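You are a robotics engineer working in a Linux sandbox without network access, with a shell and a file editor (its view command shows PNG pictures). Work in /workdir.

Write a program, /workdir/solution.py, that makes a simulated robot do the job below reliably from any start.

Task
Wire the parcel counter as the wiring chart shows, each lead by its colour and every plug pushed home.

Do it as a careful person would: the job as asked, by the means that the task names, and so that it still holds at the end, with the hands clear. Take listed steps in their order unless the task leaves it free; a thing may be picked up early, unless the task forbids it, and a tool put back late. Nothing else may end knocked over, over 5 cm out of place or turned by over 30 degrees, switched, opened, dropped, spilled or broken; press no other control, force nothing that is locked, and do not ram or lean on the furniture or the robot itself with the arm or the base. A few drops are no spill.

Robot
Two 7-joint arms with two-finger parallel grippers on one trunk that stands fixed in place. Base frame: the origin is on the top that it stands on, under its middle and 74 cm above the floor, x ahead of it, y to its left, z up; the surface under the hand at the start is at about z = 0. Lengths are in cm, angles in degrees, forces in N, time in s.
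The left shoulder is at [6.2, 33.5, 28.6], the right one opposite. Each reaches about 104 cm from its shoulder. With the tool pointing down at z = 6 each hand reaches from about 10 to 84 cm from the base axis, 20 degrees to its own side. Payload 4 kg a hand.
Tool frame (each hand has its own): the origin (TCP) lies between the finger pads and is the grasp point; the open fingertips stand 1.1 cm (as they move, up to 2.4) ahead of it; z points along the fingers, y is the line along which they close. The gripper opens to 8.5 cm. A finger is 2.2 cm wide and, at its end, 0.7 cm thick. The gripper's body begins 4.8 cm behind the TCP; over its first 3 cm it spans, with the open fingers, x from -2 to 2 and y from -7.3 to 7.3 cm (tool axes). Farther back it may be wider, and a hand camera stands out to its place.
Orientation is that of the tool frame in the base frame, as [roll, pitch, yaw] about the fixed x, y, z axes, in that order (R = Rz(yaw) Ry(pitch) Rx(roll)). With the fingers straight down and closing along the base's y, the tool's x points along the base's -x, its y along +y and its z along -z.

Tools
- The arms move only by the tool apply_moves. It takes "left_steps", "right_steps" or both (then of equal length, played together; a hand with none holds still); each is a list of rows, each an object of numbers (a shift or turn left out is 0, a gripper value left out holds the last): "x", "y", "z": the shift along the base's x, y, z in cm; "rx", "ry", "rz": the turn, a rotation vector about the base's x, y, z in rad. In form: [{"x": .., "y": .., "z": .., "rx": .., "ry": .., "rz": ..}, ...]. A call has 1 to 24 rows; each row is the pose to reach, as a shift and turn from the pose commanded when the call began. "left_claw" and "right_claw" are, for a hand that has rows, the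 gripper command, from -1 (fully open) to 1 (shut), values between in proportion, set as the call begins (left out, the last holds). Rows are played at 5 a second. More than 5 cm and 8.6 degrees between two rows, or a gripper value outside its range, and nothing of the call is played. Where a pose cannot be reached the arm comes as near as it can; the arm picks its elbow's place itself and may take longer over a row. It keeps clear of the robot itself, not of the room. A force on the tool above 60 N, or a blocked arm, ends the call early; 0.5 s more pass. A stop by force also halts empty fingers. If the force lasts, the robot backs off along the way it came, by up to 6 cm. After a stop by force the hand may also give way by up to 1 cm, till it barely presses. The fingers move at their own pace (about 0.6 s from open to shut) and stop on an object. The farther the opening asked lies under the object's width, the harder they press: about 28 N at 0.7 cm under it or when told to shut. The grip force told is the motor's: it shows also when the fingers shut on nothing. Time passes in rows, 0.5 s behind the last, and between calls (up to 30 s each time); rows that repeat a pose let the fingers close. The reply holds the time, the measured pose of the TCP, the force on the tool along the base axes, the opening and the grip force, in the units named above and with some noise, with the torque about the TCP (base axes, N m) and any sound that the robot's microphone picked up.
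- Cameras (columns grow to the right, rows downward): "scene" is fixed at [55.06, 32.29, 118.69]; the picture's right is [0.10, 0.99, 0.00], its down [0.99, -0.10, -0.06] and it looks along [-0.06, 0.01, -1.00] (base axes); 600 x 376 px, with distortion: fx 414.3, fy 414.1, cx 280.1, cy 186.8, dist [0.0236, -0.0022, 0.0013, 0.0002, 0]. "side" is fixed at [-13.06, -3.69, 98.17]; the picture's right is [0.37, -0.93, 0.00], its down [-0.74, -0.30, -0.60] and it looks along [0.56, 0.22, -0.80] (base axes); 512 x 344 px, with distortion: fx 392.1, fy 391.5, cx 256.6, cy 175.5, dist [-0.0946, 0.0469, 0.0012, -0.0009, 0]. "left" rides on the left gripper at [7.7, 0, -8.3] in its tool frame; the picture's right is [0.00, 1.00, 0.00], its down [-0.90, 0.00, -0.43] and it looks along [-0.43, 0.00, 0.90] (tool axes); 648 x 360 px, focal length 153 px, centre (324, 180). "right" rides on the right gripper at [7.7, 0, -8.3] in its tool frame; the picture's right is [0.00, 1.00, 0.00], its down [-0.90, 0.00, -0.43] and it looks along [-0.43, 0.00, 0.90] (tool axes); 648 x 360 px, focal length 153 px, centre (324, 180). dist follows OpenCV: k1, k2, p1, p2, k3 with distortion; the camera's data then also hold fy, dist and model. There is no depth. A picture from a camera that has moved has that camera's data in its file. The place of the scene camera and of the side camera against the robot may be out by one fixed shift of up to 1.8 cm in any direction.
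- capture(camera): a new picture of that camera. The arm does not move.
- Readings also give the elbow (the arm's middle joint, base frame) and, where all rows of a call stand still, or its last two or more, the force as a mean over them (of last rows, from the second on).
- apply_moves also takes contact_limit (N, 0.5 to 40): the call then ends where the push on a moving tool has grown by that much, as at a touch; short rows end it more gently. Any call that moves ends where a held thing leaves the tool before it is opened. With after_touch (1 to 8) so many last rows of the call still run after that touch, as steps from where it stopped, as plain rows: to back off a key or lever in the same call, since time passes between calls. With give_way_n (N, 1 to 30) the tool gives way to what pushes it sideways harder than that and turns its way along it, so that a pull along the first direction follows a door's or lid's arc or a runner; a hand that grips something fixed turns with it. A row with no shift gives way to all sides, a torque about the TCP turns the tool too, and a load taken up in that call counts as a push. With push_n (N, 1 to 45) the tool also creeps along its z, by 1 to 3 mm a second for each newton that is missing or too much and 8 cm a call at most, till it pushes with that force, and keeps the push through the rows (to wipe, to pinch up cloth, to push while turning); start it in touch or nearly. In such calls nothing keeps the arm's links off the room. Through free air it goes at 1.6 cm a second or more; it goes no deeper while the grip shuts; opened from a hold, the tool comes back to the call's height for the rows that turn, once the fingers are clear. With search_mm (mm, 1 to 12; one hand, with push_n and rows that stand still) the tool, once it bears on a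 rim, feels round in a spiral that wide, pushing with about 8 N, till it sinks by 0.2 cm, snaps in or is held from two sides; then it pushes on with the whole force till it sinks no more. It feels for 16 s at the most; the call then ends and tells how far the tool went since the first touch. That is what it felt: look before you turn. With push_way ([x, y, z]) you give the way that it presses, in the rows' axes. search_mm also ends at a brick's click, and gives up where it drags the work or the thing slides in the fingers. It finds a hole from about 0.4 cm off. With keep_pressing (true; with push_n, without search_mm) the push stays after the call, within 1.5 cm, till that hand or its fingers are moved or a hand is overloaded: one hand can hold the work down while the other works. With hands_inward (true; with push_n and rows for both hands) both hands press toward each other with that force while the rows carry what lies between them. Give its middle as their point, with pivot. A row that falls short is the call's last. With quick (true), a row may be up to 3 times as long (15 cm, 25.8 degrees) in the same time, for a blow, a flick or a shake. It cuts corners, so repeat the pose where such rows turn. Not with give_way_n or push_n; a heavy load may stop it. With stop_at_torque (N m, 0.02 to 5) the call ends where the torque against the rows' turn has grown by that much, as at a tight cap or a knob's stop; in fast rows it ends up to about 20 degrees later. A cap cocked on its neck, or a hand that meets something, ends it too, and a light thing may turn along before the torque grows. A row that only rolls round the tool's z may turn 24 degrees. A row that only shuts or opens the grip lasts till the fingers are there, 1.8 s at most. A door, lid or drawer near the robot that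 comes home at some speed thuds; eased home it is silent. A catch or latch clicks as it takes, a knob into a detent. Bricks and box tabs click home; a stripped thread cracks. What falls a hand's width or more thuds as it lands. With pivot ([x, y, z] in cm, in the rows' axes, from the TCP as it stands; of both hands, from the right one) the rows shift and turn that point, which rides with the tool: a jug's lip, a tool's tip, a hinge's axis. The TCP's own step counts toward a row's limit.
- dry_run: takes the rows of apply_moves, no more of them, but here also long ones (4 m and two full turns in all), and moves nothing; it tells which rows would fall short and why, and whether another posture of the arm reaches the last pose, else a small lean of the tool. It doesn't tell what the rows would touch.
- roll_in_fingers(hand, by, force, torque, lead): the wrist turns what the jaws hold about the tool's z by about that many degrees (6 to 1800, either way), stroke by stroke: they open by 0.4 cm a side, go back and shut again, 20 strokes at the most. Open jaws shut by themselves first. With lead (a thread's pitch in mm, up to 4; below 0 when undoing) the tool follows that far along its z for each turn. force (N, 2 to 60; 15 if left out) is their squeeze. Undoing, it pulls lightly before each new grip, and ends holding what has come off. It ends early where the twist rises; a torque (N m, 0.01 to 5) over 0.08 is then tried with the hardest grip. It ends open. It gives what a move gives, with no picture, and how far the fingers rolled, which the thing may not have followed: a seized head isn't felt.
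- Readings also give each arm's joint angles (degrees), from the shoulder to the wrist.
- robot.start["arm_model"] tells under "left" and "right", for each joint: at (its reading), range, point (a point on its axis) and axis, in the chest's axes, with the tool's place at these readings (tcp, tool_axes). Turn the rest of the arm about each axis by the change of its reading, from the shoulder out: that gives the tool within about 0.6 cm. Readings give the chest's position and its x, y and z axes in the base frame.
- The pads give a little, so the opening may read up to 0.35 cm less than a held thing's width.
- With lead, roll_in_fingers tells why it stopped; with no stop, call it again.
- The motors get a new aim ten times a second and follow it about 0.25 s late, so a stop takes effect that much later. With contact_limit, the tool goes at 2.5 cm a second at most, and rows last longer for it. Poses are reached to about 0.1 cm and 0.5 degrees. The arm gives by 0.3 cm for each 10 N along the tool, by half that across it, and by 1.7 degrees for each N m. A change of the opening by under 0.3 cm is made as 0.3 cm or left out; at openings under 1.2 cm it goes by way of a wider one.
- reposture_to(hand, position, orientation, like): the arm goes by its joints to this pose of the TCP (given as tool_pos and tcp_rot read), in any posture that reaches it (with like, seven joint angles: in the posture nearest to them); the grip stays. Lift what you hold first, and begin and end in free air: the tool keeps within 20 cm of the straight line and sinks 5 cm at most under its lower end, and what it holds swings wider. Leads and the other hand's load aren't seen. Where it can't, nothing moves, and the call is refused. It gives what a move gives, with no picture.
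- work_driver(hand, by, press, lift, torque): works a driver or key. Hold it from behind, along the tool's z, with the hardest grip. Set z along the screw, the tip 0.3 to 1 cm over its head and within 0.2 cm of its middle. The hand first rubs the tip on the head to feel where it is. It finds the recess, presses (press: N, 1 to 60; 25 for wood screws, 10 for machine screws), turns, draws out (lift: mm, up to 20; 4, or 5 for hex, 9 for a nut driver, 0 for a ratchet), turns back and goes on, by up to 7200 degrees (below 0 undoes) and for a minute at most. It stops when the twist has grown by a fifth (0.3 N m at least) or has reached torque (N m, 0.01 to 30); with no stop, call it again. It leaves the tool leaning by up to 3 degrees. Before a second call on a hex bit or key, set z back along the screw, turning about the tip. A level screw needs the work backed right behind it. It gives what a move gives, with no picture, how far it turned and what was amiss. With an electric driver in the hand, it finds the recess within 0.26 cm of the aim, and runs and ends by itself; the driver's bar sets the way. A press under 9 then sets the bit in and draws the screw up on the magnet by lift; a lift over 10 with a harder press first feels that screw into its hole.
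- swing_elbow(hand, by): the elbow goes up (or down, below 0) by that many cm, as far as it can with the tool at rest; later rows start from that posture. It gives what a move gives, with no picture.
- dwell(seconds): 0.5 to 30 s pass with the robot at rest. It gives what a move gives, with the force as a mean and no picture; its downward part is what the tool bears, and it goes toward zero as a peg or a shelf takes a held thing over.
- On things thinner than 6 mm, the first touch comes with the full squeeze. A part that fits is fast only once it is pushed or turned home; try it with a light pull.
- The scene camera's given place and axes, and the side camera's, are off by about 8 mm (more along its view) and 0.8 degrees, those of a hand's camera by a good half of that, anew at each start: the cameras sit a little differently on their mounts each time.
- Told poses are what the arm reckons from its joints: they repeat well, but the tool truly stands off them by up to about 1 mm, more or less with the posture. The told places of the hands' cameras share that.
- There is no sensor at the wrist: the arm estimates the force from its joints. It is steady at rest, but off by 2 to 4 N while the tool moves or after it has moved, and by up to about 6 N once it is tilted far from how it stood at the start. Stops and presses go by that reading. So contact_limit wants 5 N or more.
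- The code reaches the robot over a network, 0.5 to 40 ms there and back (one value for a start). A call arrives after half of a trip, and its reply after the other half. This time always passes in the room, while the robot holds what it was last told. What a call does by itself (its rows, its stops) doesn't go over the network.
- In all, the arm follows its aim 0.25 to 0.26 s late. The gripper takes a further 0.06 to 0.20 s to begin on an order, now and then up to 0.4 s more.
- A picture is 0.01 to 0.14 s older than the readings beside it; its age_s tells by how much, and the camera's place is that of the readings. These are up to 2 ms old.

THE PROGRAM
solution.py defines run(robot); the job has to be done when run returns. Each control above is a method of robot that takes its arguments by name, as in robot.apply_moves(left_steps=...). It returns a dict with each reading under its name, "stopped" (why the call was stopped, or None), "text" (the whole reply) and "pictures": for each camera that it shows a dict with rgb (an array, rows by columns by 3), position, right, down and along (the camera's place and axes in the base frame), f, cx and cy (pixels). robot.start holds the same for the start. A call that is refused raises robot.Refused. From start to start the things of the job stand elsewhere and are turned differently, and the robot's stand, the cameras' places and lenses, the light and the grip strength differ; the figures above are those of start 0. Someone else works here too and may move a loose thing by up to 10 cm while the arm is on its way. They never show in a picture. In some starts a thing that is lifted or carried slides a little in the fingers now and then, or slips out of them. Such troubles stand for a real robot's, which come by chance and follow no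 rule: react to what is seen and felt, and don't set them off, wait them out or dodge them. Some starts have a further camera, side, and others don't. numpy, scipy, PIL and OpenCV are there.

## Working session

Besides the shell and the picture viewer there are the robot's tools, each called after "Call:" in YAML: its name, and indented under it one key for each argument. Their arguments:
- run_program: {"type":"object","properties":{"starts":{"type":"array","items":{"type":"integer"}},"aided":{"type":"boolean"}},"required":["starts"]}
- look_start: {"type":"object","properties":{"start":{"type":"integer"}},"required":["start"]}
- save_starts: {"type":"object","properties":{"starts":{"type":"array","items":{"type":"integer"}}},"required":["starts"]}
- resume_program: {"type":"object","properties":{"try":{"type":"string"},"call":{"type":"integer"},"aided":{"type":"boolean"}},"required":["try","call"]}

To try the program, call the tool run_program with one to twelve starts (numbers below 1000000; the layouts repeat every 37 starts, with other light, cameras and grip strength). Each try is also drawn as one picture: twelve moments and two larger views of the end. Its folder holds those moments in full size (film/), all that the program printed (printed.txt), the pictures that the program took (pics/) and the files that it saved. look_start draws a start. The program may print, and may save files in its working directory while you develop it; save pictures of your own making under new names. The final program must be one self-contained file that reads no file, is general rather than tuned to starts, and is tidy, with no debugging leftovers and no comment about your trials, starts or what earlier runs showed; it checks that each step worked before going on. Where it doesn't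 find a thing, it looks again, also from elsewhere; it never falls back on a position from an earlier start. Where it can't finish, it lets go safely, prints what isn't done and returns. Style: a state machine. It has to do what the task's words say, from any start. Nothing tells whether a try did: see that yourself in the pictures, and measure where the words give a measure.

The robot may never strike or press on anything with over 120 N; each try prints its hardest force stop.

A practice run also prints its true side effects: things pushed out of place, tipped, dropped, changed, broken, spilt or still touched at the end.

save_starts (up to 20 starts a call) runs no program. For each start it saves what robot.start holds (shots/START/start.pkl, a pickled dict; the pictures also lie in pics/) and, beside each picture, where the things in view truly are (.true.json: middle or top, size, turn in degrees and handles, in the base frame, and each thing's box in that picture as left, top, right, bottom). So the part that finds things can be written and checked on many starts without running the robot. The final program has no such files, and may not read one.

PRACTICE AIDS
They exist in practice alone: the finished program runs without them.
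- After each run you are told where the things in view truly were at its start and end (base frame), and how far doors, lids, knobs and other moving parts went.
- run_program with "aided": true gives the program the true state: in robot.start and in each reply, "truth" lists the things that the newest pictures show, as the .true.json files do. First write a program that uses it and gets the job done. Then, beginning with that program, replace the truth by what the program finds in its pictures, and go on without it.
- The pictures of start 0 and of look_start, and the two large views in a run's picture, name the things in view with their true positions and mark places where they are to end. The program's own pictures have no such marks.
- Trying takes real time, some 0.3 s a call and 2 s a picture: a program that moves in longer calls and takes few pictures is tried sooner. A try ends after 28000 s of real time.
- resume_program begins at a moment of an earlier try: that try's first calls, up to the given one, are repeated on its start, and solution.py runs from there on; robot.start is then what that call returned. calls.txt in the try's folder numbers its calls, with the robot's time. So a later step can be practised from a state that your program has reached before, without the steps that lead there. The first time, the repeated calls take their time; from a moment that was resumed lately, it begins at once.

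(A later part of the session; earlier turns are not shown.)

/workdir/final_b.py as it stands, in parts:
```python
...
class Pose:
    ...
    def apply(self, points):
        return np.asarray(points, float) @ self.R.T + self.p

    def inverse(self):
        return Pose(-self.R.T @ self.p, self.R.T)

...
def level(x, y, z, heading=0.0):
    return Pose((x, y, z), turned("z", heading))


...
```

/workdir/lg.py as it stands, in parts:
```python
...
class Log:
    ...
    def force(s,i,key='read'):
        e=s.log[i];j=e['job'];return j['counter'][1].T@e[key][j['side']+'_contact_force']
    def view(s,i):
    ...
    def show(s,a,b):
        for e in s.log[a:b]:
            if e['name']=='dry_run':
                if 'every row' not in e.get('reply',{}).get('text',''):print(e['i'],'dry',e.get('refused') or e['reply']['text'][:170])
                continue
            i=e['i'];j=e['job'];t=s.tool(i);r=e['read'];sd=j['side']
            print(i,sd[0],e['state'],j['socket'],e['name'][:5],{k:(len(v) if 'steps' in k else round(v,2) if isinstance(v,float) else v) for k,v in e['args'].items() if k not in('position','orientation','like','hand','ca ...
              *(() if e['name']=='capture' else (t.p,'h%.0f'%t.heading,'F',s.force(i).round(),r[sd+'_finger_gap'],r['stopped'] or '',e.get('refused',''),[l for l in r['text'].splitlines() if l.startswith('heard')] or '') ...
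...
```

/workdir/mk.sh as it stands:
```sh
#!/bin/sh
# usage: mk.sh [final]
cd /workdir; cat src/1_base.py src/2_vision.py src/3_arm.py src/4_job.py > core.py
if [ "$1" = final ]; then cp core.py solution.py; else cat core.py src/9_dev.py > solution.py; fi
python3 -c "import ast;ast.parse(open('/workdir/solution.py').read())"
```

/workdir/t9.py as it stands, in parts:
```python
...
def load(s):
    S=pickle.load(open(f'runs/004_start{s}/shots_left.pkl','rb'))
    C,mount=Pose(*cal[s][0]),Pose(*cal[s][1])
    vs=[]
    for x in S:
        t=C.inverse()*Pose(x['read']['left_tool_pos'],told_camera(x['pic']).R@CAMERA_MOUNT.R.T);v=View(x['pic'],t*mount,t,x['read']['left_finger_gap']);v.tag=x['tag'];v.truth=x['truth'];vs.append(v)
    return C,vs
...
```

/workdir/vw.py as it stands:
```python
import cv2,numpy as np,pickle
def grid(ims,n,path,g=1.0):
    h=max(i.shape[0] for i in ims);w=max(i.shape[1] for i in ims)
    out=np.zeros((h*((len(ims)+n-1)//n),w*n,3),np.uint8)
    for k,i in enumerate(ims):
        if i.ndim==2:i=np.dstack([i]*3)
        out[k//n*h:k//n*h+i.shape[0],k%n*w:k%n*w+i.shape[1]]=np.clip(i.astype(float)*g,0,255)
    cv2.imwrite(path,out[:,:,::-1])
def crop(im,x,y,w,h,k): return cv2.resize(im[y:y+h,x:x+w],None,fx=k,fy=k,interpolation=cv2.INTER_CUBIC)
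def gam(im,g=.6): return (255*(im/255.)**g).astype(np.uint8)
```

View /workdir/v/a.png

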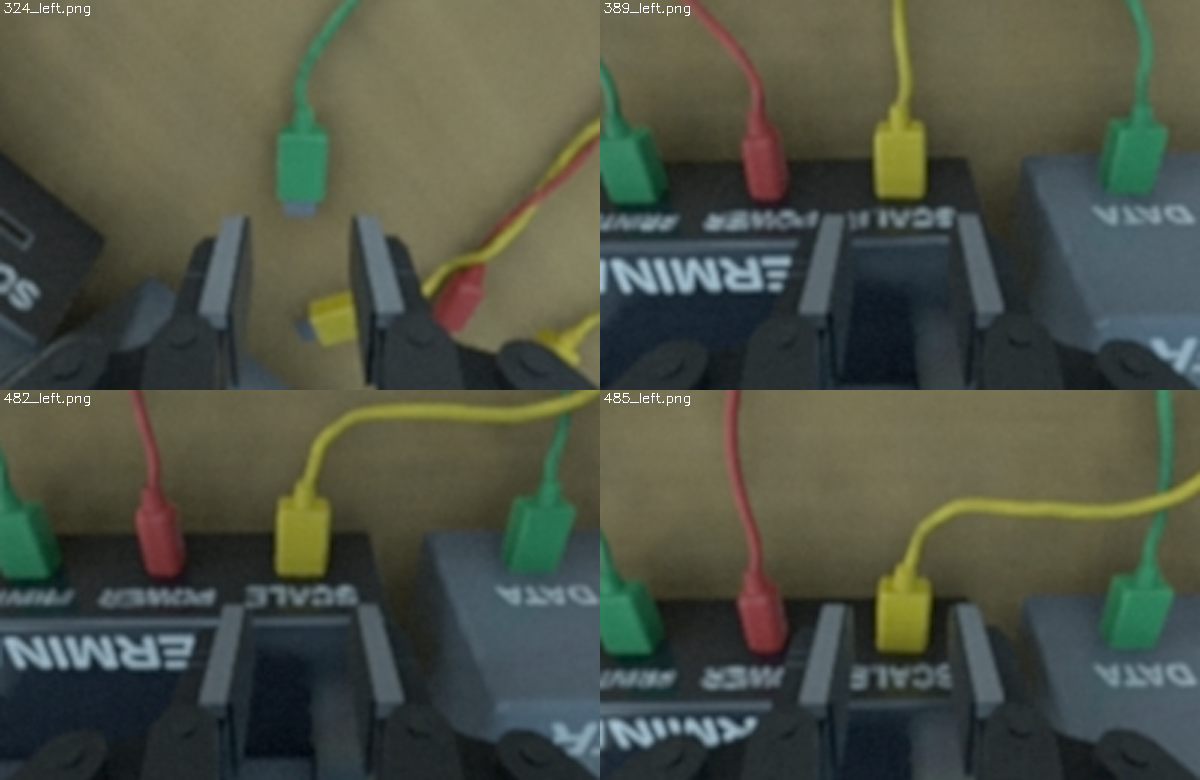

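Call:
run_program:
  starts: [3001,3004,3007,3010,3013,3016,3019,3022,3025,3028,3031,3034]

```text
start 3001: the program ran to its end; ended at 302 s after 286 calls; force stops 0; side effects: none; picture: runs/034_start3001/film.png
truly, at the start (base frame, cm): yellow lead middle [58.2, 65.8, 0.3]; yellow plug middle [68.4, 62.2, 0.6], turned -124.0 degrees; yellow plug middle [65.2, 57.6, 0.6], turned -124.0 degrees; red lead middle [57.3, 49.0, 0.3]; red plug middle [65.9, 42.3, 0.7], turned -143.0 degrees; red plug middle [61.4, 39.0, 0.7], turned -143.0 degrees; green lead middle [48.0, 40.1, 0.3]; green plug middle [57.4, 34.8, 0.6], turned -135.0 degrees; green plug middle [53.5, 30.8, 0.6], turned -134.0 degrees; blue lead middle [34.9, 39.0, 0.3]; blue plug middle [41.4, 30.2, 0.7], turned -158.0 degrees; blue plug middle [36.2, 28.1, 0.7], turned -158.0 degrees; orange lead middle [22.2, 16.4, 0.3]; orange plug middle [32.2, 11.8, 0.7], turned -130.0 degrees; orange plug middle [28.6, 7.5, 0.7], turned -130.0 degrees
truly, at the end (base frame, cm): yellow lead middle [64.2, 49.2, 1.5]; yellow plug middle [79.3, 50.8, 3.0], turned -135.0 degrees; yellow plug middle [62.9, 34.4, 3.0], turned -135.0 degrees; red lead middle [59.3, 44.9, 1.2]; red plug middle [73.2, 44.6, 3.0], turned -135.0 degrees; red plug middle [59.2, 30.7, 3.0], turned -135.0 degrees; green lead middle [55.3, 40.8, 1.4]; green plug middle [69.2, 40.7, 3.0], turned -135.0 degrees; green plug middle [55.6, 27.1, 3.0], turned -135.0 degrees; blue lead middle [41.0, 27.1, 1.3]; blue plug middle [52.0, 23.2, 3.0], turned -135.0 degrees; blue plug middle [45.3, 16.5, 3.0], turned -135.0 degrees; orange lead middle [29.8, 16.0, 1.3]; orange plug middle [40.8, 12.0, 3.0], turned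 -135.0 degrees; orange plug middle [33.5, 4.7, 3.0], turned -135.0 degrees
Every plug is home.

start 3004: the program ran to its end; ended at 341 s after 297 calls; force stops 0; side effects: none; picture: runs/034_start3004/film.png
truly, at the start (base frame, cm): yellow lead middle [71.3, 62.1, 0.3]; yellow plug middle [81.6, 58.6, 0.6], turned -124.0 degrees; yellow plug middle [78.4, 53.9, 0.6], turned -124.0 degrees; red lead middle [59.5, 54.9, 0.3]; red plug middle [69.2, 50.1, 0.7], turned -131.0 degrees; red plug middle [65.5, 45.9, 0.7], turned -131.0 degrees; green lead middle [44.4, 38.8, 0.4]; green plug middle [53.3, 32.6, 0.6], turned -142.0 degrees; green plug middle [48.9, 29.1, 0.6], turned -140.0 degrees; blue lead middle [39.2, 31.5, 0.3]; blue plug middle [47.1, 23.8, 0.7], turned -149.0 degrees; blue plug middle [42.3, 20.9, 0.7], turned -149.0 degrees; orange lead middle [20.0, 17.4, 0.3]; orange plug middle [27.3, 9.3, 0.7], turned -153.0 degrees; orange plug middle [22.3, 6.7, 0.7], turned -153.0 degrees
truly, at the end (base frame, cm): yellow lead middle [64.2, 49.1, 1.4]; yellow plug middle [79.3, 50.8, 3.0], turned -135.0 degrees; yellow plug middle [62.9, 34.4, 3.0], turned -135.0 degrees; red lead middle [59.2, 44.7, 1.2]; red plug middle [59.2, 30.7, 3.0], turned -135.0 degrees; green lead middle [55.5, 41.0, 1.4]; green plug middle [69.2, 40.7, 3.0], turned -135.0 degrees; green plug middle [55.6, 27.1, 3.0], turned -135.0 degrees; blue lead middle [40.9, 27.1, 1.3]; blue plug middle [52.0, 23.2, 3.0], turned -135.0 degrees; blue plug middle [45.3, 16.5, 3.0], turned -135.0 degrees; orange lead middle [29.8, 16.0, 1.3]; orange plug middle [40.8, 12.0, 3.0], turned -135.0 degrees; orange plug middle [33.5, 4.7, 3.0], turned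 -135.0 degrees
Every plug is home.

start 3007: the program ran to its end; ended at 471 s after 399 calls; force stops 0; side effects: none; picture: runs/034_start3007/film.png
truly, at the start (base frame, cm): yellow lead middle [55.5, 51.0, 0.3]; yellow plug middle [65.8, 47.8, 0.6], turned -122.0 degrees; yellow plug middle [62.8, 43.0, 0.6], turned -122.0 degrees; red lead middle [50.3, 43.9, 0.4]; red plug middle [58.2, 36.5, 0.7], turned -149.0 degrees; red plug middle [53.5, 33.6, 0.7], turned -148.0 degrees; green lead middle [33.1, 30.0, 0.3]; green plug middle [43.3, 26.4, 0.6], turned -124.0 degrees; green plug middle [40.2, 21.7, 0.6], turned -124.0 degrees; blue lead middle [23.5, 14.5, 0.3]; blue plug middle [33.5, 10.1, 0.7], turned -129.0 degrees; blue plug middle [30.0, 5.7, 0.7], turned -128.0 degrees; orange lead middle [9.2, 8.8, 0.3]; orange plug middle [20.2, 8.2, 0.7], turned -108.0 degrees; orange plug middle [18.5, 2.9, 0.7], turned -108.0 degrees
truly, at the end (base frame, cm): yellow lead middle [57.1, 42.0, 1.2]; yellow plug middle [72.2, 43.7, 3.0], turned -135.0 degrees; yellow plug middle [55.8, 27.3, 3.0], turned -135.0 degrees; red lead middle [52.3, 37.8, 1.3]; red plug middle [66.1, 37.6, 3.0], turned -135.0 degrees; red plug middle [52.2, 23.6, 3.0], turned -135.0 degrees; green lead middle [48.7, 34.4, 1.4]; green plug middle [62.1, 33.6, 3.0], turned -135.0 degrees; green plug middle [48.5, 20.0, 3.0], turned -135.0 degrees; blue lead middle [39.6, 20.7, 2.5]; blue plug middle [44.9, 16.2, 3.0], turned -135.0 degrees; blue plug middle [38.2, 9.5, 3.0], turned -135.0 degrees; orange lead middle [22.5, 8.7, 1.3]; orange plug middle [33.7, 4.9, 3.0], turned -135.0 degrees; orange plug middle [26.4, -2.4, 3.0], turned -135.0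 degrees
carry_plug: the left arm fell short of its goal
grip_plug: the fingers missed the green plug
Every plug is home.

start 3010: the program ran to its end; ended at 386 s after 325 calls; force stops 0; side effects: none; picture: runs/034_start3010/film.png
truly, at the start (base frame, cm): yellow lead middle [60.5, 61.7, 0.3]; yellow plug middle [70.5, 57.4, 0.6], turned -129.0 degrees; yellow plug middle [67.0, 53.0, 0.6], turned -129.0 degrees; red lead middle [55.6, 48.3, 0.3]; red plug middle [65.3, 43.5, 0.7], turned -131.0 degrees; red plug middle [61.6, 39.3, 0.7], turned -131.0 degrees; green lead middle [39.2, 31.5, 0.3]; green plug middle [46.6, 26.6, 0.6], turned -105.0 degrees; green plug middle [45.2, 21.1, 0.6], turned -105.0 degrees; blue lead middle [25.1, 27.3, 0.4]; blue plug middle [36.1, 27.0, 0.7], turned -107.0 degrees; blue plug middle [34.5, 21.7, 0.7], turned -107.0 degrees; orange lead middle [18.3, 21.2, 0.3]; orange plug middle [27.0, 14.3, 0.7], turned -141.0 degrees; orange plug middle [22.6, 11.1, 0.7], turned -143.0 degrees
truly, at the end (base frame, cm): yellow lead middle [60.8, 45.7, 1.4]; yellow plug middle [75.8, 47.3, 3.0], turned -135.0 degrees; yellow plug middle [59.4, 30.9, 3.0], turned -135.0 degrees; red lead middle [55.6, 41.0, 1.2]; red plug middle [69.6, 41.1, 3.0], turned -135.0 degrees; red plug middle [55.7, 27.2, 3.0], turned -135.0 degrees; green lead middle [53.7, 39.0, 1.6]; green plug middle [65.7, 37.2, 3.0], turned -135.0 degrees; green plug middle [52.0, 23.5, 3.0], turned -135.0 degrees; blue lead middle [36.7, 22.4, 1.3]; blue plug middle [48.5, 19.7, 3.0], turned -135.0 degrees; blue plug middle [41.8, 13.0, 3.0], turned -135.0 degrees; orange lead middle [26.9, 12.9, 1.3]; orange plug middle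 [37.2, 8.5, 3.0], turned -135.0 degrees; orange plug middle [29.9, 1.2, 3.0], turned -135.0 degrees
Every plug is home.

start 3013: the program ran to its end; ended at 379 s after 319 calls; force stops 0; side effects: none; picture: runs/034_start3013/film.png
truly, at the start (base frame, cm): yellow lead middle [59.1, 66.4, 0.3]; yellow plug middle [69.0, 61.8, 0.6], turned -130.0 degrees; yellow plug middle [65.4, 57.5, 0.6], turned -130.0 degrees; red lead middle [59.4, 53.3, 0.3]; red plug middle [68.6, 45.7, 0.7], turned -142.0 degrees; red plug middle [62.3, 44.2, 0.7], turned -140.0 degrees; green lead middle [51.4, 44.8, 0.4]; green plug middle [60.8, 39.7, 0.6], turned -134.0 degrees; green plug middle [57.0, 35.6, 0.6], turned -133.0 degrees; blue lead middle [28.3, 31.3, 0.3]; blue plug middle [39.3, 31.3, 0.7], turned -104.0 degrees; blue plug middle [37.9, 25.9, 0.7], turned -104.0 degrees; orange lead middle [19.7, 14.6, 0.3]; orange plug middle [30.2, 11.5, 0.7], turned -121.0 degrees; orange plug middle [27.3, 6.7, 0.7], turned -121.0 degrees
truly, at the end (base frame, cm): yellow lead middle [64.3, 49.2, 1.5]; yellow plug middle [79.3, 50.8, 3.0], turned -135.0 degrees; yellow plug middle [62.9, 34.4, 3.0], turned -135.0 degrees; red lead middle [59.1, 44.5, 1.2]; red plug middle [73.2, 44.6, 3.0], turned -135.0 degrees; red plug middle [59.2, 30.7, 3.0], turned -135.0 degrees; green lead middle [55.3, 40.9, 1.4]; green plug middle [69.2, 40.7, 3.0], turned -135.0 degrees; green plug middle [55.6, 27.1, 3.0], turned -135.0 degrees; blue lead middle [41.0, 27.2, 1.3]; blue plug middle [52.0, 23.2, 3.0], turned -135.0 degrees; blue plug middle [45.3, 16.5, 3.0], turned -135.0 degrees; orange lead middle [29.8, 16.0, 1.3]; orange plug middle [40.8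, 12.0, 3.0], turned -135.0 degrees; orange plug middle [33.5, 4.7, 3.0], turned -135.0 degrees
Every plug is home.

start 3016: the program ran to its end; ended at 353 s after 318 calls; force stops 0; side effects: none; picture: runs/034_start3016/film.png
truly, at the start (base frame, cm): yellow lead middle [71.5, 65.1, 0.3]; yellow plug middle [78.8, 57.2, 0.6], turned -153.0 degrees; yellow plug middle [73.9, 54.6, 0.6], turned -153.0 degrees; red lead middle [59.7, 49.6, 0.3]; red plug middle [64.8, 40.1, 0.7], turned -167.0 degrees; red plug middle [59.3, 38.8, 0.7], turned -167.0 degrees; green lead middle [43.8, 39.4, 0.3]; green plug middle [51.9, 32.2, 0.6], turned -146.0 degrees; green plug middle [47.3, 29.1, 0.6], turned -146.0 degrees; blue lead middle [30.7, 23.0, 0.3]; blue plug middle [40.4, 17.9, 0.7], turned -132.0 degrees; blue plug middle [36.7, 13.7, 0.7], turned -132.0 degrees; orange lead middle [15.7, 19.8, 0.3]; orange plug middle [25.6, 15.1, 0.7], turned -130.0 degrees; orange plug middle [22.0, 10.8, 0.7], turned -130.0 degrees
truly, at the end (base frame, cm): yellow lead middle [64.1, 49.1, 1.4]; yellow plug middle [79.3, 50.8, 3.0], turned -135.0 degrees; yellow plug middle [62.9, 34.4, 3.0], turned -136.0 degrees; red lead middle [59.2, 44.6, 1.2]; red plug middle [73.2, 44.6, 3.0], turned -135.0 degrees; red plug middle [59.2, 30.7, 3.0], turned -135.0 degrees; green lead middle [56.0, 41.6, 1.3]; green plug middle [69.2, 40.7, 3.0], turned -135.0 degrees; green plug middle [55.5, 27.1, 2.9], turned -135.0 degrees; blue lead middle [40.9, 27.1, 1.2]; blue plug middle [52.0, 23.2, 3.0], turned -135.0 degrees; blue plug middle [45.3, 16.5, 2.9], turned -135.0 degrees; orange lead middle [29.8, 16.0, 1.3]; orange plug middle [40.8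, 12.0, 3.0], turned -135.0 degrees; orange plug middle [33.5, 4.7, 3.0], turned -135.0 degrees
Every plug is home.

start 3019: the program ran to its end; ended at 375 s after 314 calls; force stops 0; side effects: none; picture: runs/034_start3019/film.png
truly, at the start (base frame, cm): yellow lead middle [54.7, 62.3, 0.3]; yellow plug middle [65.5, 62.4, 0.6], turned -105.0 degrees; yellow plug middle [64.1, 56.9, 0.6], turned -105.0 degrees; red lead middle [57.9, 51.1, 0.3]; red plug middle [66.4, 43.8, 0.7], turned -162.0 degrees; red plug middle [61.1, 42.0, 0.7], turned -162.0 degrees; green lead middle [41.5, 38.1, 0.8]; green plug middle [52.7, 36.2, 0.6], turned -113.0 degrees; green plug middle [50.5, 31.0, 0.6], turned -113.0 degrees; blue lead middle [32.8, 38.6, 0.3]; blue plug middle [42.4, 33.3, 0.7], turned -133.0 degrees; blue plug middle [38.6, 29.2, 0.7], turned -133.0 degrees; orange lead middle [19.3, 18.1, 0.3]; orange plug middle [26.3, 9.7, 0.7], turned -155.0 degrees; orange plug middle [21.2, 7.3, 0.7], turned -155.0 degrees
truly, at the end (base frame, cm): yellow lead middle [60.6, 45.6, 1.4]; yellow plug middle [75.8, 47.3, 3.0], turned -135.0 degrees; yellow plug middle [59.4, 30.9, 3.0], turned -135.0 degrees; red lead middle [54.9, 40.1, 1.3]; red plug middle [69.6, 41.1, 3.0], turned -135.0 degrees; red plug middle [55.7, 27.2, 3.0], turned -135.0 degrees; green lead middle [51.4, 37.6, 1.6]; green plug middle [65.7, 37.2, 3.0], turned -135.0 degrees; green plug middle [52.0, 23.5, 3.0], turned -135.0 degrees; blue lead middle [37.4, 23.6, 1.3]; blue plug middle [48.5, 19.7, 3.0], turned -135.0 degrees; blue plug middle [41.7, 13.0, 3.0], turned -135.0 degrees; orange lead middle [26.3, 12.4, 1.3]; orange plug middle [37.2, 8.4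, 3.0], turned -135.0 degrees; orange plug middle [29.9, 1.2, 3.0], turned -135.0 degrees
Every plug is home.

start 3022: the program ran to its end; ended at 302 s after 277 calls; force stops 0; side effects: none; picture: runs/034_start3022/film.png
truly, at the start (base frame, cm): yellow lead middle [67.2, 62.2, 0.4]; yellow plug middle [77.9, 60.8, 0.6], turned -112.0 degrees; yellow plug middle [75.8, 55.6, 0.6], turned -112.0 degrees; red lead middle [60.8, 55.0, 0.4]; red plug middle [64.6, 44.9, 0.7], turned -174.0 degrees; red plug middle [59.1, 44.4, 0.7], turned -175.0 degrees; green lead middle [52.1, 42.4, 0.3]; green plug middle [62.5, 37.9, 0.6], turned -135.0 degrees; green plug middle [58.5, 33.9, 0.6], turned -135.0 degrees; blue lead middle [36.9, 30.8, 0.3]; blue plug middle [43.0, 21.6, 0.7], turned -161.0 degrees; blue plug middle [37.7, 19.8, 0.7], turned -161.0 degrees; orange lead middle [16.5, 14.0, 0.3]; orange plug middle [26.7, 10.0, 0.7], turned -126.0 degrees; orange plug middle [23.4, 5.5, 0.7], turned -126.0 degrees
truly, at the end (base frame, cm): yellow lead middle [64.6, 48.7, 2.0]; yellow plug middle [79.3, 50.8, 3.0], turned -135.0 degrees; yellow plug middle [62.9, 34.4, 3.0], turned -135.0 degrees; red lead middle [58.4, 41.8, 1.4]; red plug middle [73.1, 44.6, 3.0], turned -134.0 degrees; red plug middle [59.2, 30.7, 3.0], turned -135.0 degrees; green lead middle [54.7, 40.2, 1.1]; green plug middle [69.2, 40.7, 3.0], turned -135.0 degrees; green plug middle [55.6, 27.1, 3.0], turned -135.0 degrees; blue lead middle [41.4, 27.6, 1.2]; blue plug middle [52.0, 23.2, 3.0], turned -135.0 degrees; blue plug middle [45.3, 16.5, 3.0], turned -135.0 degrees; orange lead middle [29.8, 16.0, 1.3]; orange plug middle [40.8, 12.0,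 3.0], turned -135.0 degrees; orange plug middle [33.5, 4.7, 3.0], turned -135.0 degrees
Every plug is home.

start 3025: the program ran to its end; ended at 360 s after 304 calls; force stops 0; side effects: none; picture: runs/034_start3025/film.png
truly, at the start (base frame, cm): yellow lead middle [65.0, 56.0, 0.3]; yellow plug middle [75.8, 55.1, 0.6], turned -110.0 degrees; yellow plug middle [73.9, 49.8, 0.6], turned -110.0 degrees; red lead middle [54.3, 48.7, 0.3]; red plug middle [64.2, 44.7, 0.7], turned -124.0 degrees; red plug middle [61.1, 40.1, 0.7], turned -126.0 degrees; green lead middle [45.2, 41.7, 0.4]; green plug middle [55.2, 37.5, 0.6], turned -127.0 degrees; green plug middle [51.7, 33.0, 0.6], turned -129.0 degrees; blue lead middle [32.4, 30.4, 0.3]; blue plug middle [42.9, 27.2, 0.7], turned -122.0 degrees; blue plug middle [39.9, 22.4, 0.7], turned -122.0 degrees; orange lead middle [18.0, 12.2, 0.3]; orange plug middle [28.9, 10.7, 0.7], turned -113.0 degrees; orange plug middle [26.7, 5.6, 0.7], turned -113.0 degrees
truly, at the end (base frame, cm): yellow lead middle [64.2, 49.2, 1.5]; yellow plug middle [79.3, 50.8, 3.0], turned -135.0 degrees; yellow plug middle [62.9, 34.4, 3.0], turned -135.0 degrees; red lead middle [59.2, 44.7, 1.2]; red plug middle [73.2, 44.6, 3.0], turned -135.0 degrees; red plug middle [59.2, 30.7, 3.0], turned -135.0 degrees; green lead middle [55.3, 40.8, 1.4]; green plug middle [69.2, 40.7, 3.0], turned -135.0 degrees; green plug middle [55.6, 27.1, 3.0], turned -135.0 degrees; blue lead middle [41.0, 27.2, 1.3]; blue plug middle [52.0, 23.2, 3.0], turned -135.0 degrees; blue plug middle [45.3, 16.5, 3.0], turned -135.0 degrees; orange lead middle [29.8, 16.0, 1.3]; orange plug middle [40.8, 12.0, 3.0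], turned -135.0 degrees; orange plug middle [33.5, 4.7, 3.0], turned -135.0 degrees
Every plug is home.

start 3028: the program ran to its end; ended at 460 s after 384 calls; force stops 0; side effects: none; picture: runs/034_start3028/film.png
truly, at the start (base frame, cm): yellow lead middle [57.7, 68.6, 0.4]; yellow plug middle [68.1, 64.8, 0.6], turned -123.0 degrees; yellow plug middle [64.7, 60.6, 0.6], turned -125.0 degrees; red lead middle [55.7, 57.1, 0.3]; red plug middle [64.6, 50.8, 0.7], turned -137.0 degrees; red plug middle [60.2, 47.4, 0.7], turned -141.0 degrees; green lead middle [49.3, 45.5, 0.3]; green plug middle [59.5, 41.7, 0.6], turned -126.0 degrees; green plug middle [56.2, 37.1, 0.6], turned -126.0 degrees; blue lead middle [27.6, 26.4, 0.3]; blue plug middle [38.1, 24.2, 0.7], turned -110.0 degrees; blue plug middle [36.1, 18.9, 0.7], turned -110.0 degrees; orange lead middle [17.7, 19.4, 0.3]; orange plug middle [28.6, 18.8, 0.7], turned -108.0 degrees; orange plug middle [26.9, 13.5, 0.7], turned -108.0 degrees
truly, at the end (base frame, cm): yellow lead middle [64.2, 49.2, 1.3]; yellow plug middle [79.3, 50.8, 2.9], turned -135.0 degrees; yellow plug middle [62.9, 34.4, 3.0], turned -135.0 degrees; red lead middle [59.1, 44.6, 1.3]; red plug middle [73.2, 44.6, 3.0], turned -135.0 degrees; red plug middle [59.2, 30.7, 3.0], turned -135.0 degrees; green lead middle [55.3, 40.8, 1.3]; green plug middle [69.2, 40.7, 3.0], turned -135.0 degrees; green plug middle [55.6, 27.1, 3.0], turned -135.0 degrees; blue lead middle [41.6, 27.8, 1.3]; blue plug middle [52.0, 23.2, 3.0], turned -135.0 degrees; blue plug middle [45.3, 16.5, 3.0], turned -135.0 degrees; orange lead middle [29.5, 15.6, 1.3]; orange plug middle [40.8, 12.0, 3.0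], turned -135.0 degrees; orange plug middle [33.5, 4.7, 3.0], turned -135.0 degrees
No snap at router WAN.
The plug of router WAN is not home.
No snap at scale DATA.
The plug of scale DATA is not home.
Every plug is home.

start 3031: the program ran to its end; ended at 489 s after 447 calls; force stops 0; side effects: none; picture: runs/034_start3031/film.png
truly, at the start (base frame, cm): yellow lead middle [19.7, 36.2, 0.3]; yellow plug middle [30.1, 39.2, 0.6], turned -89.0 degrees; yellow plug middle [30.2, 33.6, 0.6], turned -89.0 degrees; red lead middle [21.3, 19.4, 0.4]; red plug middle [31.2, 23.9, 0.7], turned -80.0 degrees; red plug middle [32.1, 18.4, 0.7], turned -81.0 degrees; green lead middle [25.9, 13.5, 0.3]; green plug middle [36.4, 10.8, 0.6], turned -119.0 degrees; green plug middle [33.6, 5.9, 0.6], turned -119.0 degrees; blue lead middle [16.5, -17.6, 0.4]; blue plug middle [25.1, -11.1, 0.7], turned -64.0 degrees; blue plug middle [27.6, -16.1, 0.7], turned -66.0 degrees; orange lead middle [17.6, -24.6, 0.4]; orange plug middle [28.6, -23.7, 0.7], turned -100.0 degrees; orange plug middle [27.5, -29.2, 0.7], turned -101.0 degrees
truly, at the end (base frame, cm): yellow lead middle [30.7, 20.2, 1.4]; yellow plug middle [40.1, 32.0, 3.0], turned -90.0 degrees; yellow plug middle [40.2, 8.8, 3.0], turned -90.0 degrees; red lead middle [30.3, 13.6, 1.3]; red plug middle [40.2, 23.3, 3.0], turned -90.0 degrees; red plug middle [40.2, 3.6, 3.0], turned -90.0 degrees; green lead middle [30.2, 7.9, 1.2]; green plug middle [40.1, 17.7, 3.0], turned -90.0 degrees; green plug middle [40.2, -1.6, 3.0], turned -90.0 degrees; blue lead middle [30.1, -13.3, 1.3]; blue plug middle [40.3, -6.8, 3.0], turned -90.0 degrees; blue plug middle [40.3, -16.3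, 3.0], turned -90.0 degrees; orange lead middle [29.9, -27.0, 1.3]; orange plug middle [40.3, -22.7, 3.0], turned -90.0 degrees; orange plug middle [40.4, -33.0, 3.0], turned -90.0 degrees
The plug of terminal SCALE is not home.
No snap at terminal SCALE.
The plug of terminal SCALE is not home.
No snap at terminal SCALE.
Every plug is home.

start 3034: the program ran to its end; ended at 337 s after 301 calls; force stops 0; side effects: none; picture: runs/034_start3034/film.png
truly, at the start (base frame, cm): yellow lead middle [58.1, 58.8, 0.4]; yellow plug middle [68.2, 54.6, 0.6], turned -125.0 degrees; yellow plug middle [64.7, 50.2, 0.6], turned -128.0 degrees; red lead middle [51.8, 51.6, 0.3]; red plug middle [60.2, 44.7, 0.7], turned -146.0 degrees; red plug middle [55.6, 41.4, 0.7], turned -145.0 degrees; green lead middle [40.8, 39.3, 0.4]; green plug middle [49.9, 33.6, 0.6], turned -134.0 degrees; green plug middle [46.0, 29.7, 0.6], turned -135.0 degrees; blue lead middle [34.2, 36.6, 0.3]; blue plug middle [40.0, 27.2, 0.7], turned -162.0 degrees; blue plug middle [34.7, 25.7, 0.7], turned -163.0 degrees; orange lead middle [19.0, 18.0, 0.3]; orange plug middle [24.3, 8.4, 0.7], turned -166.0 degrees; orange plug middle [18.9, 7.0, 0.7], turned -165.0 degrees
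truly, at the end (base frame, cm): yellow lead middle [60.9, 45.9, 1.4]; yellow plug middle [75.8, 47.3, 3.0], turned -135.0 degrees; yellow plug middle [59.4, 30.9, 3.0], turned -135.0 degrees; red lead middle [55.8, 41.2, 1.2]; red plug middle [69.6, 41.1, 3.0], turned -135.0 degrees; red plug middle [55.7, 27.2, 3.0], turned -135.0 degrees; green lead middle [50.9, 35.9, 1.5]; green plug middle [65.7, 37.2, 3.0], turned -135.0 degrees; green plug middle [52.0, 23.5, 3.0], turned -135.0 degrees; blue lead middle [38.9, 24.6, 1.4]; blue plug middle [48.5, 19.7, 3.0], turned -135.0 degrees; blue plug middle [41.7, 13.0, 3.0], turned -135.0 degrees; orange lead middle [26.3, 12.5, 1.3]; orange plug middle [37.2, 8.4, 3.0], turned -135.0 degrees; orange plug middle [29.9, 1.2, 3.0], turned -135.0 degrees
Every plug is home.
```

```bash
cd /workdir && python3 - <<'E'
import glob,os,cv2,json,numpy as np
from vw import *
from core import *
def pics(r):return sorted(glob.glob('runs/%s/pics/*.png'%r),key=lambda p:int(os.path.basename(p).split('_')[0]))
C=level(58.3,28,0,-45).inverse();out=[]
for p in pics('034_start3004'):
    j=json.load(open(p[:-4]+'.json'));c=C.apply(j.get('position') or j['camera']['position'])
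    if abs(c[1]-22.3)<1.5 and 15<c[2]<21: out.append(p)
print(out,pics('034_start3004')[-1])
im=np.ascontiguousarray(gam(crop(cv2.imread(out[-1])[:,:,::-1],204,130,240,130,3),.75))
grid([im],1,'v/a.png')
E
ls runs/034_start3007; sed -n 1,3p runs/034_start3007/calls.txt; cmp solution.py final_b.py && echo same
```

```text
['runs/034_start3004/pics/236_left.png', 'runs/034_start3004/pics/308_left.png'] runs/034_start3004/pics/332_left.png
calls.txt
film
film.png
pics
printed.txt
solution.py
1 3.0 s dry_run
2 3.1 s dry_run
3 5.5 s apply_moves
same
```

View /workdir/v/a.png

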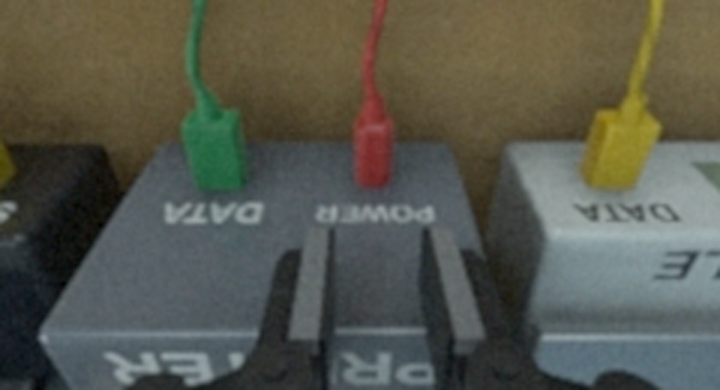

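```bash
cd /workdir && ./mk.sh
```

```text
(no output)
```

Call:
run_program:
  starts: [3007]
  aided: true

```text
start 3007: the program ran to its end; ended at 623 s after 530 calls; force stops 0; side effects: none; picture: runs/035_start3007/film.png
truly, at the start (base frame, cm): yellow lead middle [55.5, 51.0, 0.3]; yellow plug middle [65.8, 47.8, 0.6], turned -122.0 degrees; yellow plug middle [62.8, 43.0, 0.6], turned -122.0 degrees; red lead middle [50.3, 43.9, 0.4]; red plug middle [58.2, 36.5, 0.7], turned -149.0 degrees; red plug middle [53.5, 33.6, 0.7], turned -148.0 degrees; green lead middle [33.1, 30.0, 0.3]; green plug middle [43.3, 26.4, 0.6], turned -124.0 degrees; green plug middle [40.2, 21.7, 0.6], turned -124.0 degrees; blue lead middle [23.5, 14.5, 0.3]; blue plug middle [33.5, 10.1, 0.7], turned -129.0 degrees; blue plug middle [30.0, 5.7, 0.7], turned -128.0 degrees; orange lead middle [9.2, 8.8, 0.3]; orange plug middle [20.2, 8.2, 0.7], turned -108.0 degrees; orange plug middle [18.5, 2.9, 0.7], turned -108.0 degrees
truly, at the end (base frame, cm): yellow lead middle [56.6, 41.4, 1.3]; yellow plug middle [72.2, 43.7, 3.0], turned -135.0 degrees; yellow plug middle [55.8, 27.4, 3.0], turned -136.0 degrees; red lead middle [53.3, 38.2, 1.3]; red plug middle [66.1, 37.6, 3.0], turned -135.0 degrees; red plug middle [52.2, 23.6, 3.0], turned -135.0 degrees; green lead middle [47.6, 32.6, 1.4]; green plug middle [62.1, 33.6, 3.0], turned -135.0 degrees; green plug middle [48.5, 20.0, 3.0], turned -135.0 degrees; blue lead middle [39.7, 21.6, 2.0]; blue plug middle [44.9, 16.1, 3.0], turned -135.0 degrees; blue plug middle [38.2, 9.4, 3.0], turned -135.0 degrees; orange lead middle [22.5, 8.7, 1.3]; orange plug middle [33.7, 4.9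, 3.0], turned -135.0 degrees; orange plug middle [26.4, -2.4, 3.0], turned -135.0 degrees
12 notes; [530] Every plug is home. (651 s real)
```

```bash
cd /workdir && ./mk.sh final && cmp solution.py final_b.py && echo restored; python3 lg.py 035_3007; python3 - <<'E'
from lg import *
L=Log('035_3007')
for n in L.notes:
    if 'fell short' in n:
        i=int(n[1:n.index(']')]);L.show(i-3,i+2);print(L.log[i-1]['reply']['text'][:500])
print('largest force read',max(np.linalg.norm(e['read'][s+'_contact_force']) for e in L.log for s in('left','right')))
E
```

```text
restored
== 035_3007
[81] ~shift_plug 7 aside
[197] ~shift_plug 5 aside
[212,230,247] ~shift_plug 6 
[298] grip_plug: stopped in row 8 (left hand): the force on the tool changed by as much as was asked; the commanded pose now lies on the
[310] grip_plug: stopped in row 9 (left hand): the force on the tool changed by as much as was asked; the commanded pose now lies on the
[324] ~shift_plug 2 
[342] The plug of terminal LAN is not home.
[348] The plug of router LAN is not home.
[386] ~shift_plug 2 aside
[530] Every plug is home.
largest force read 23.5911000167436
```

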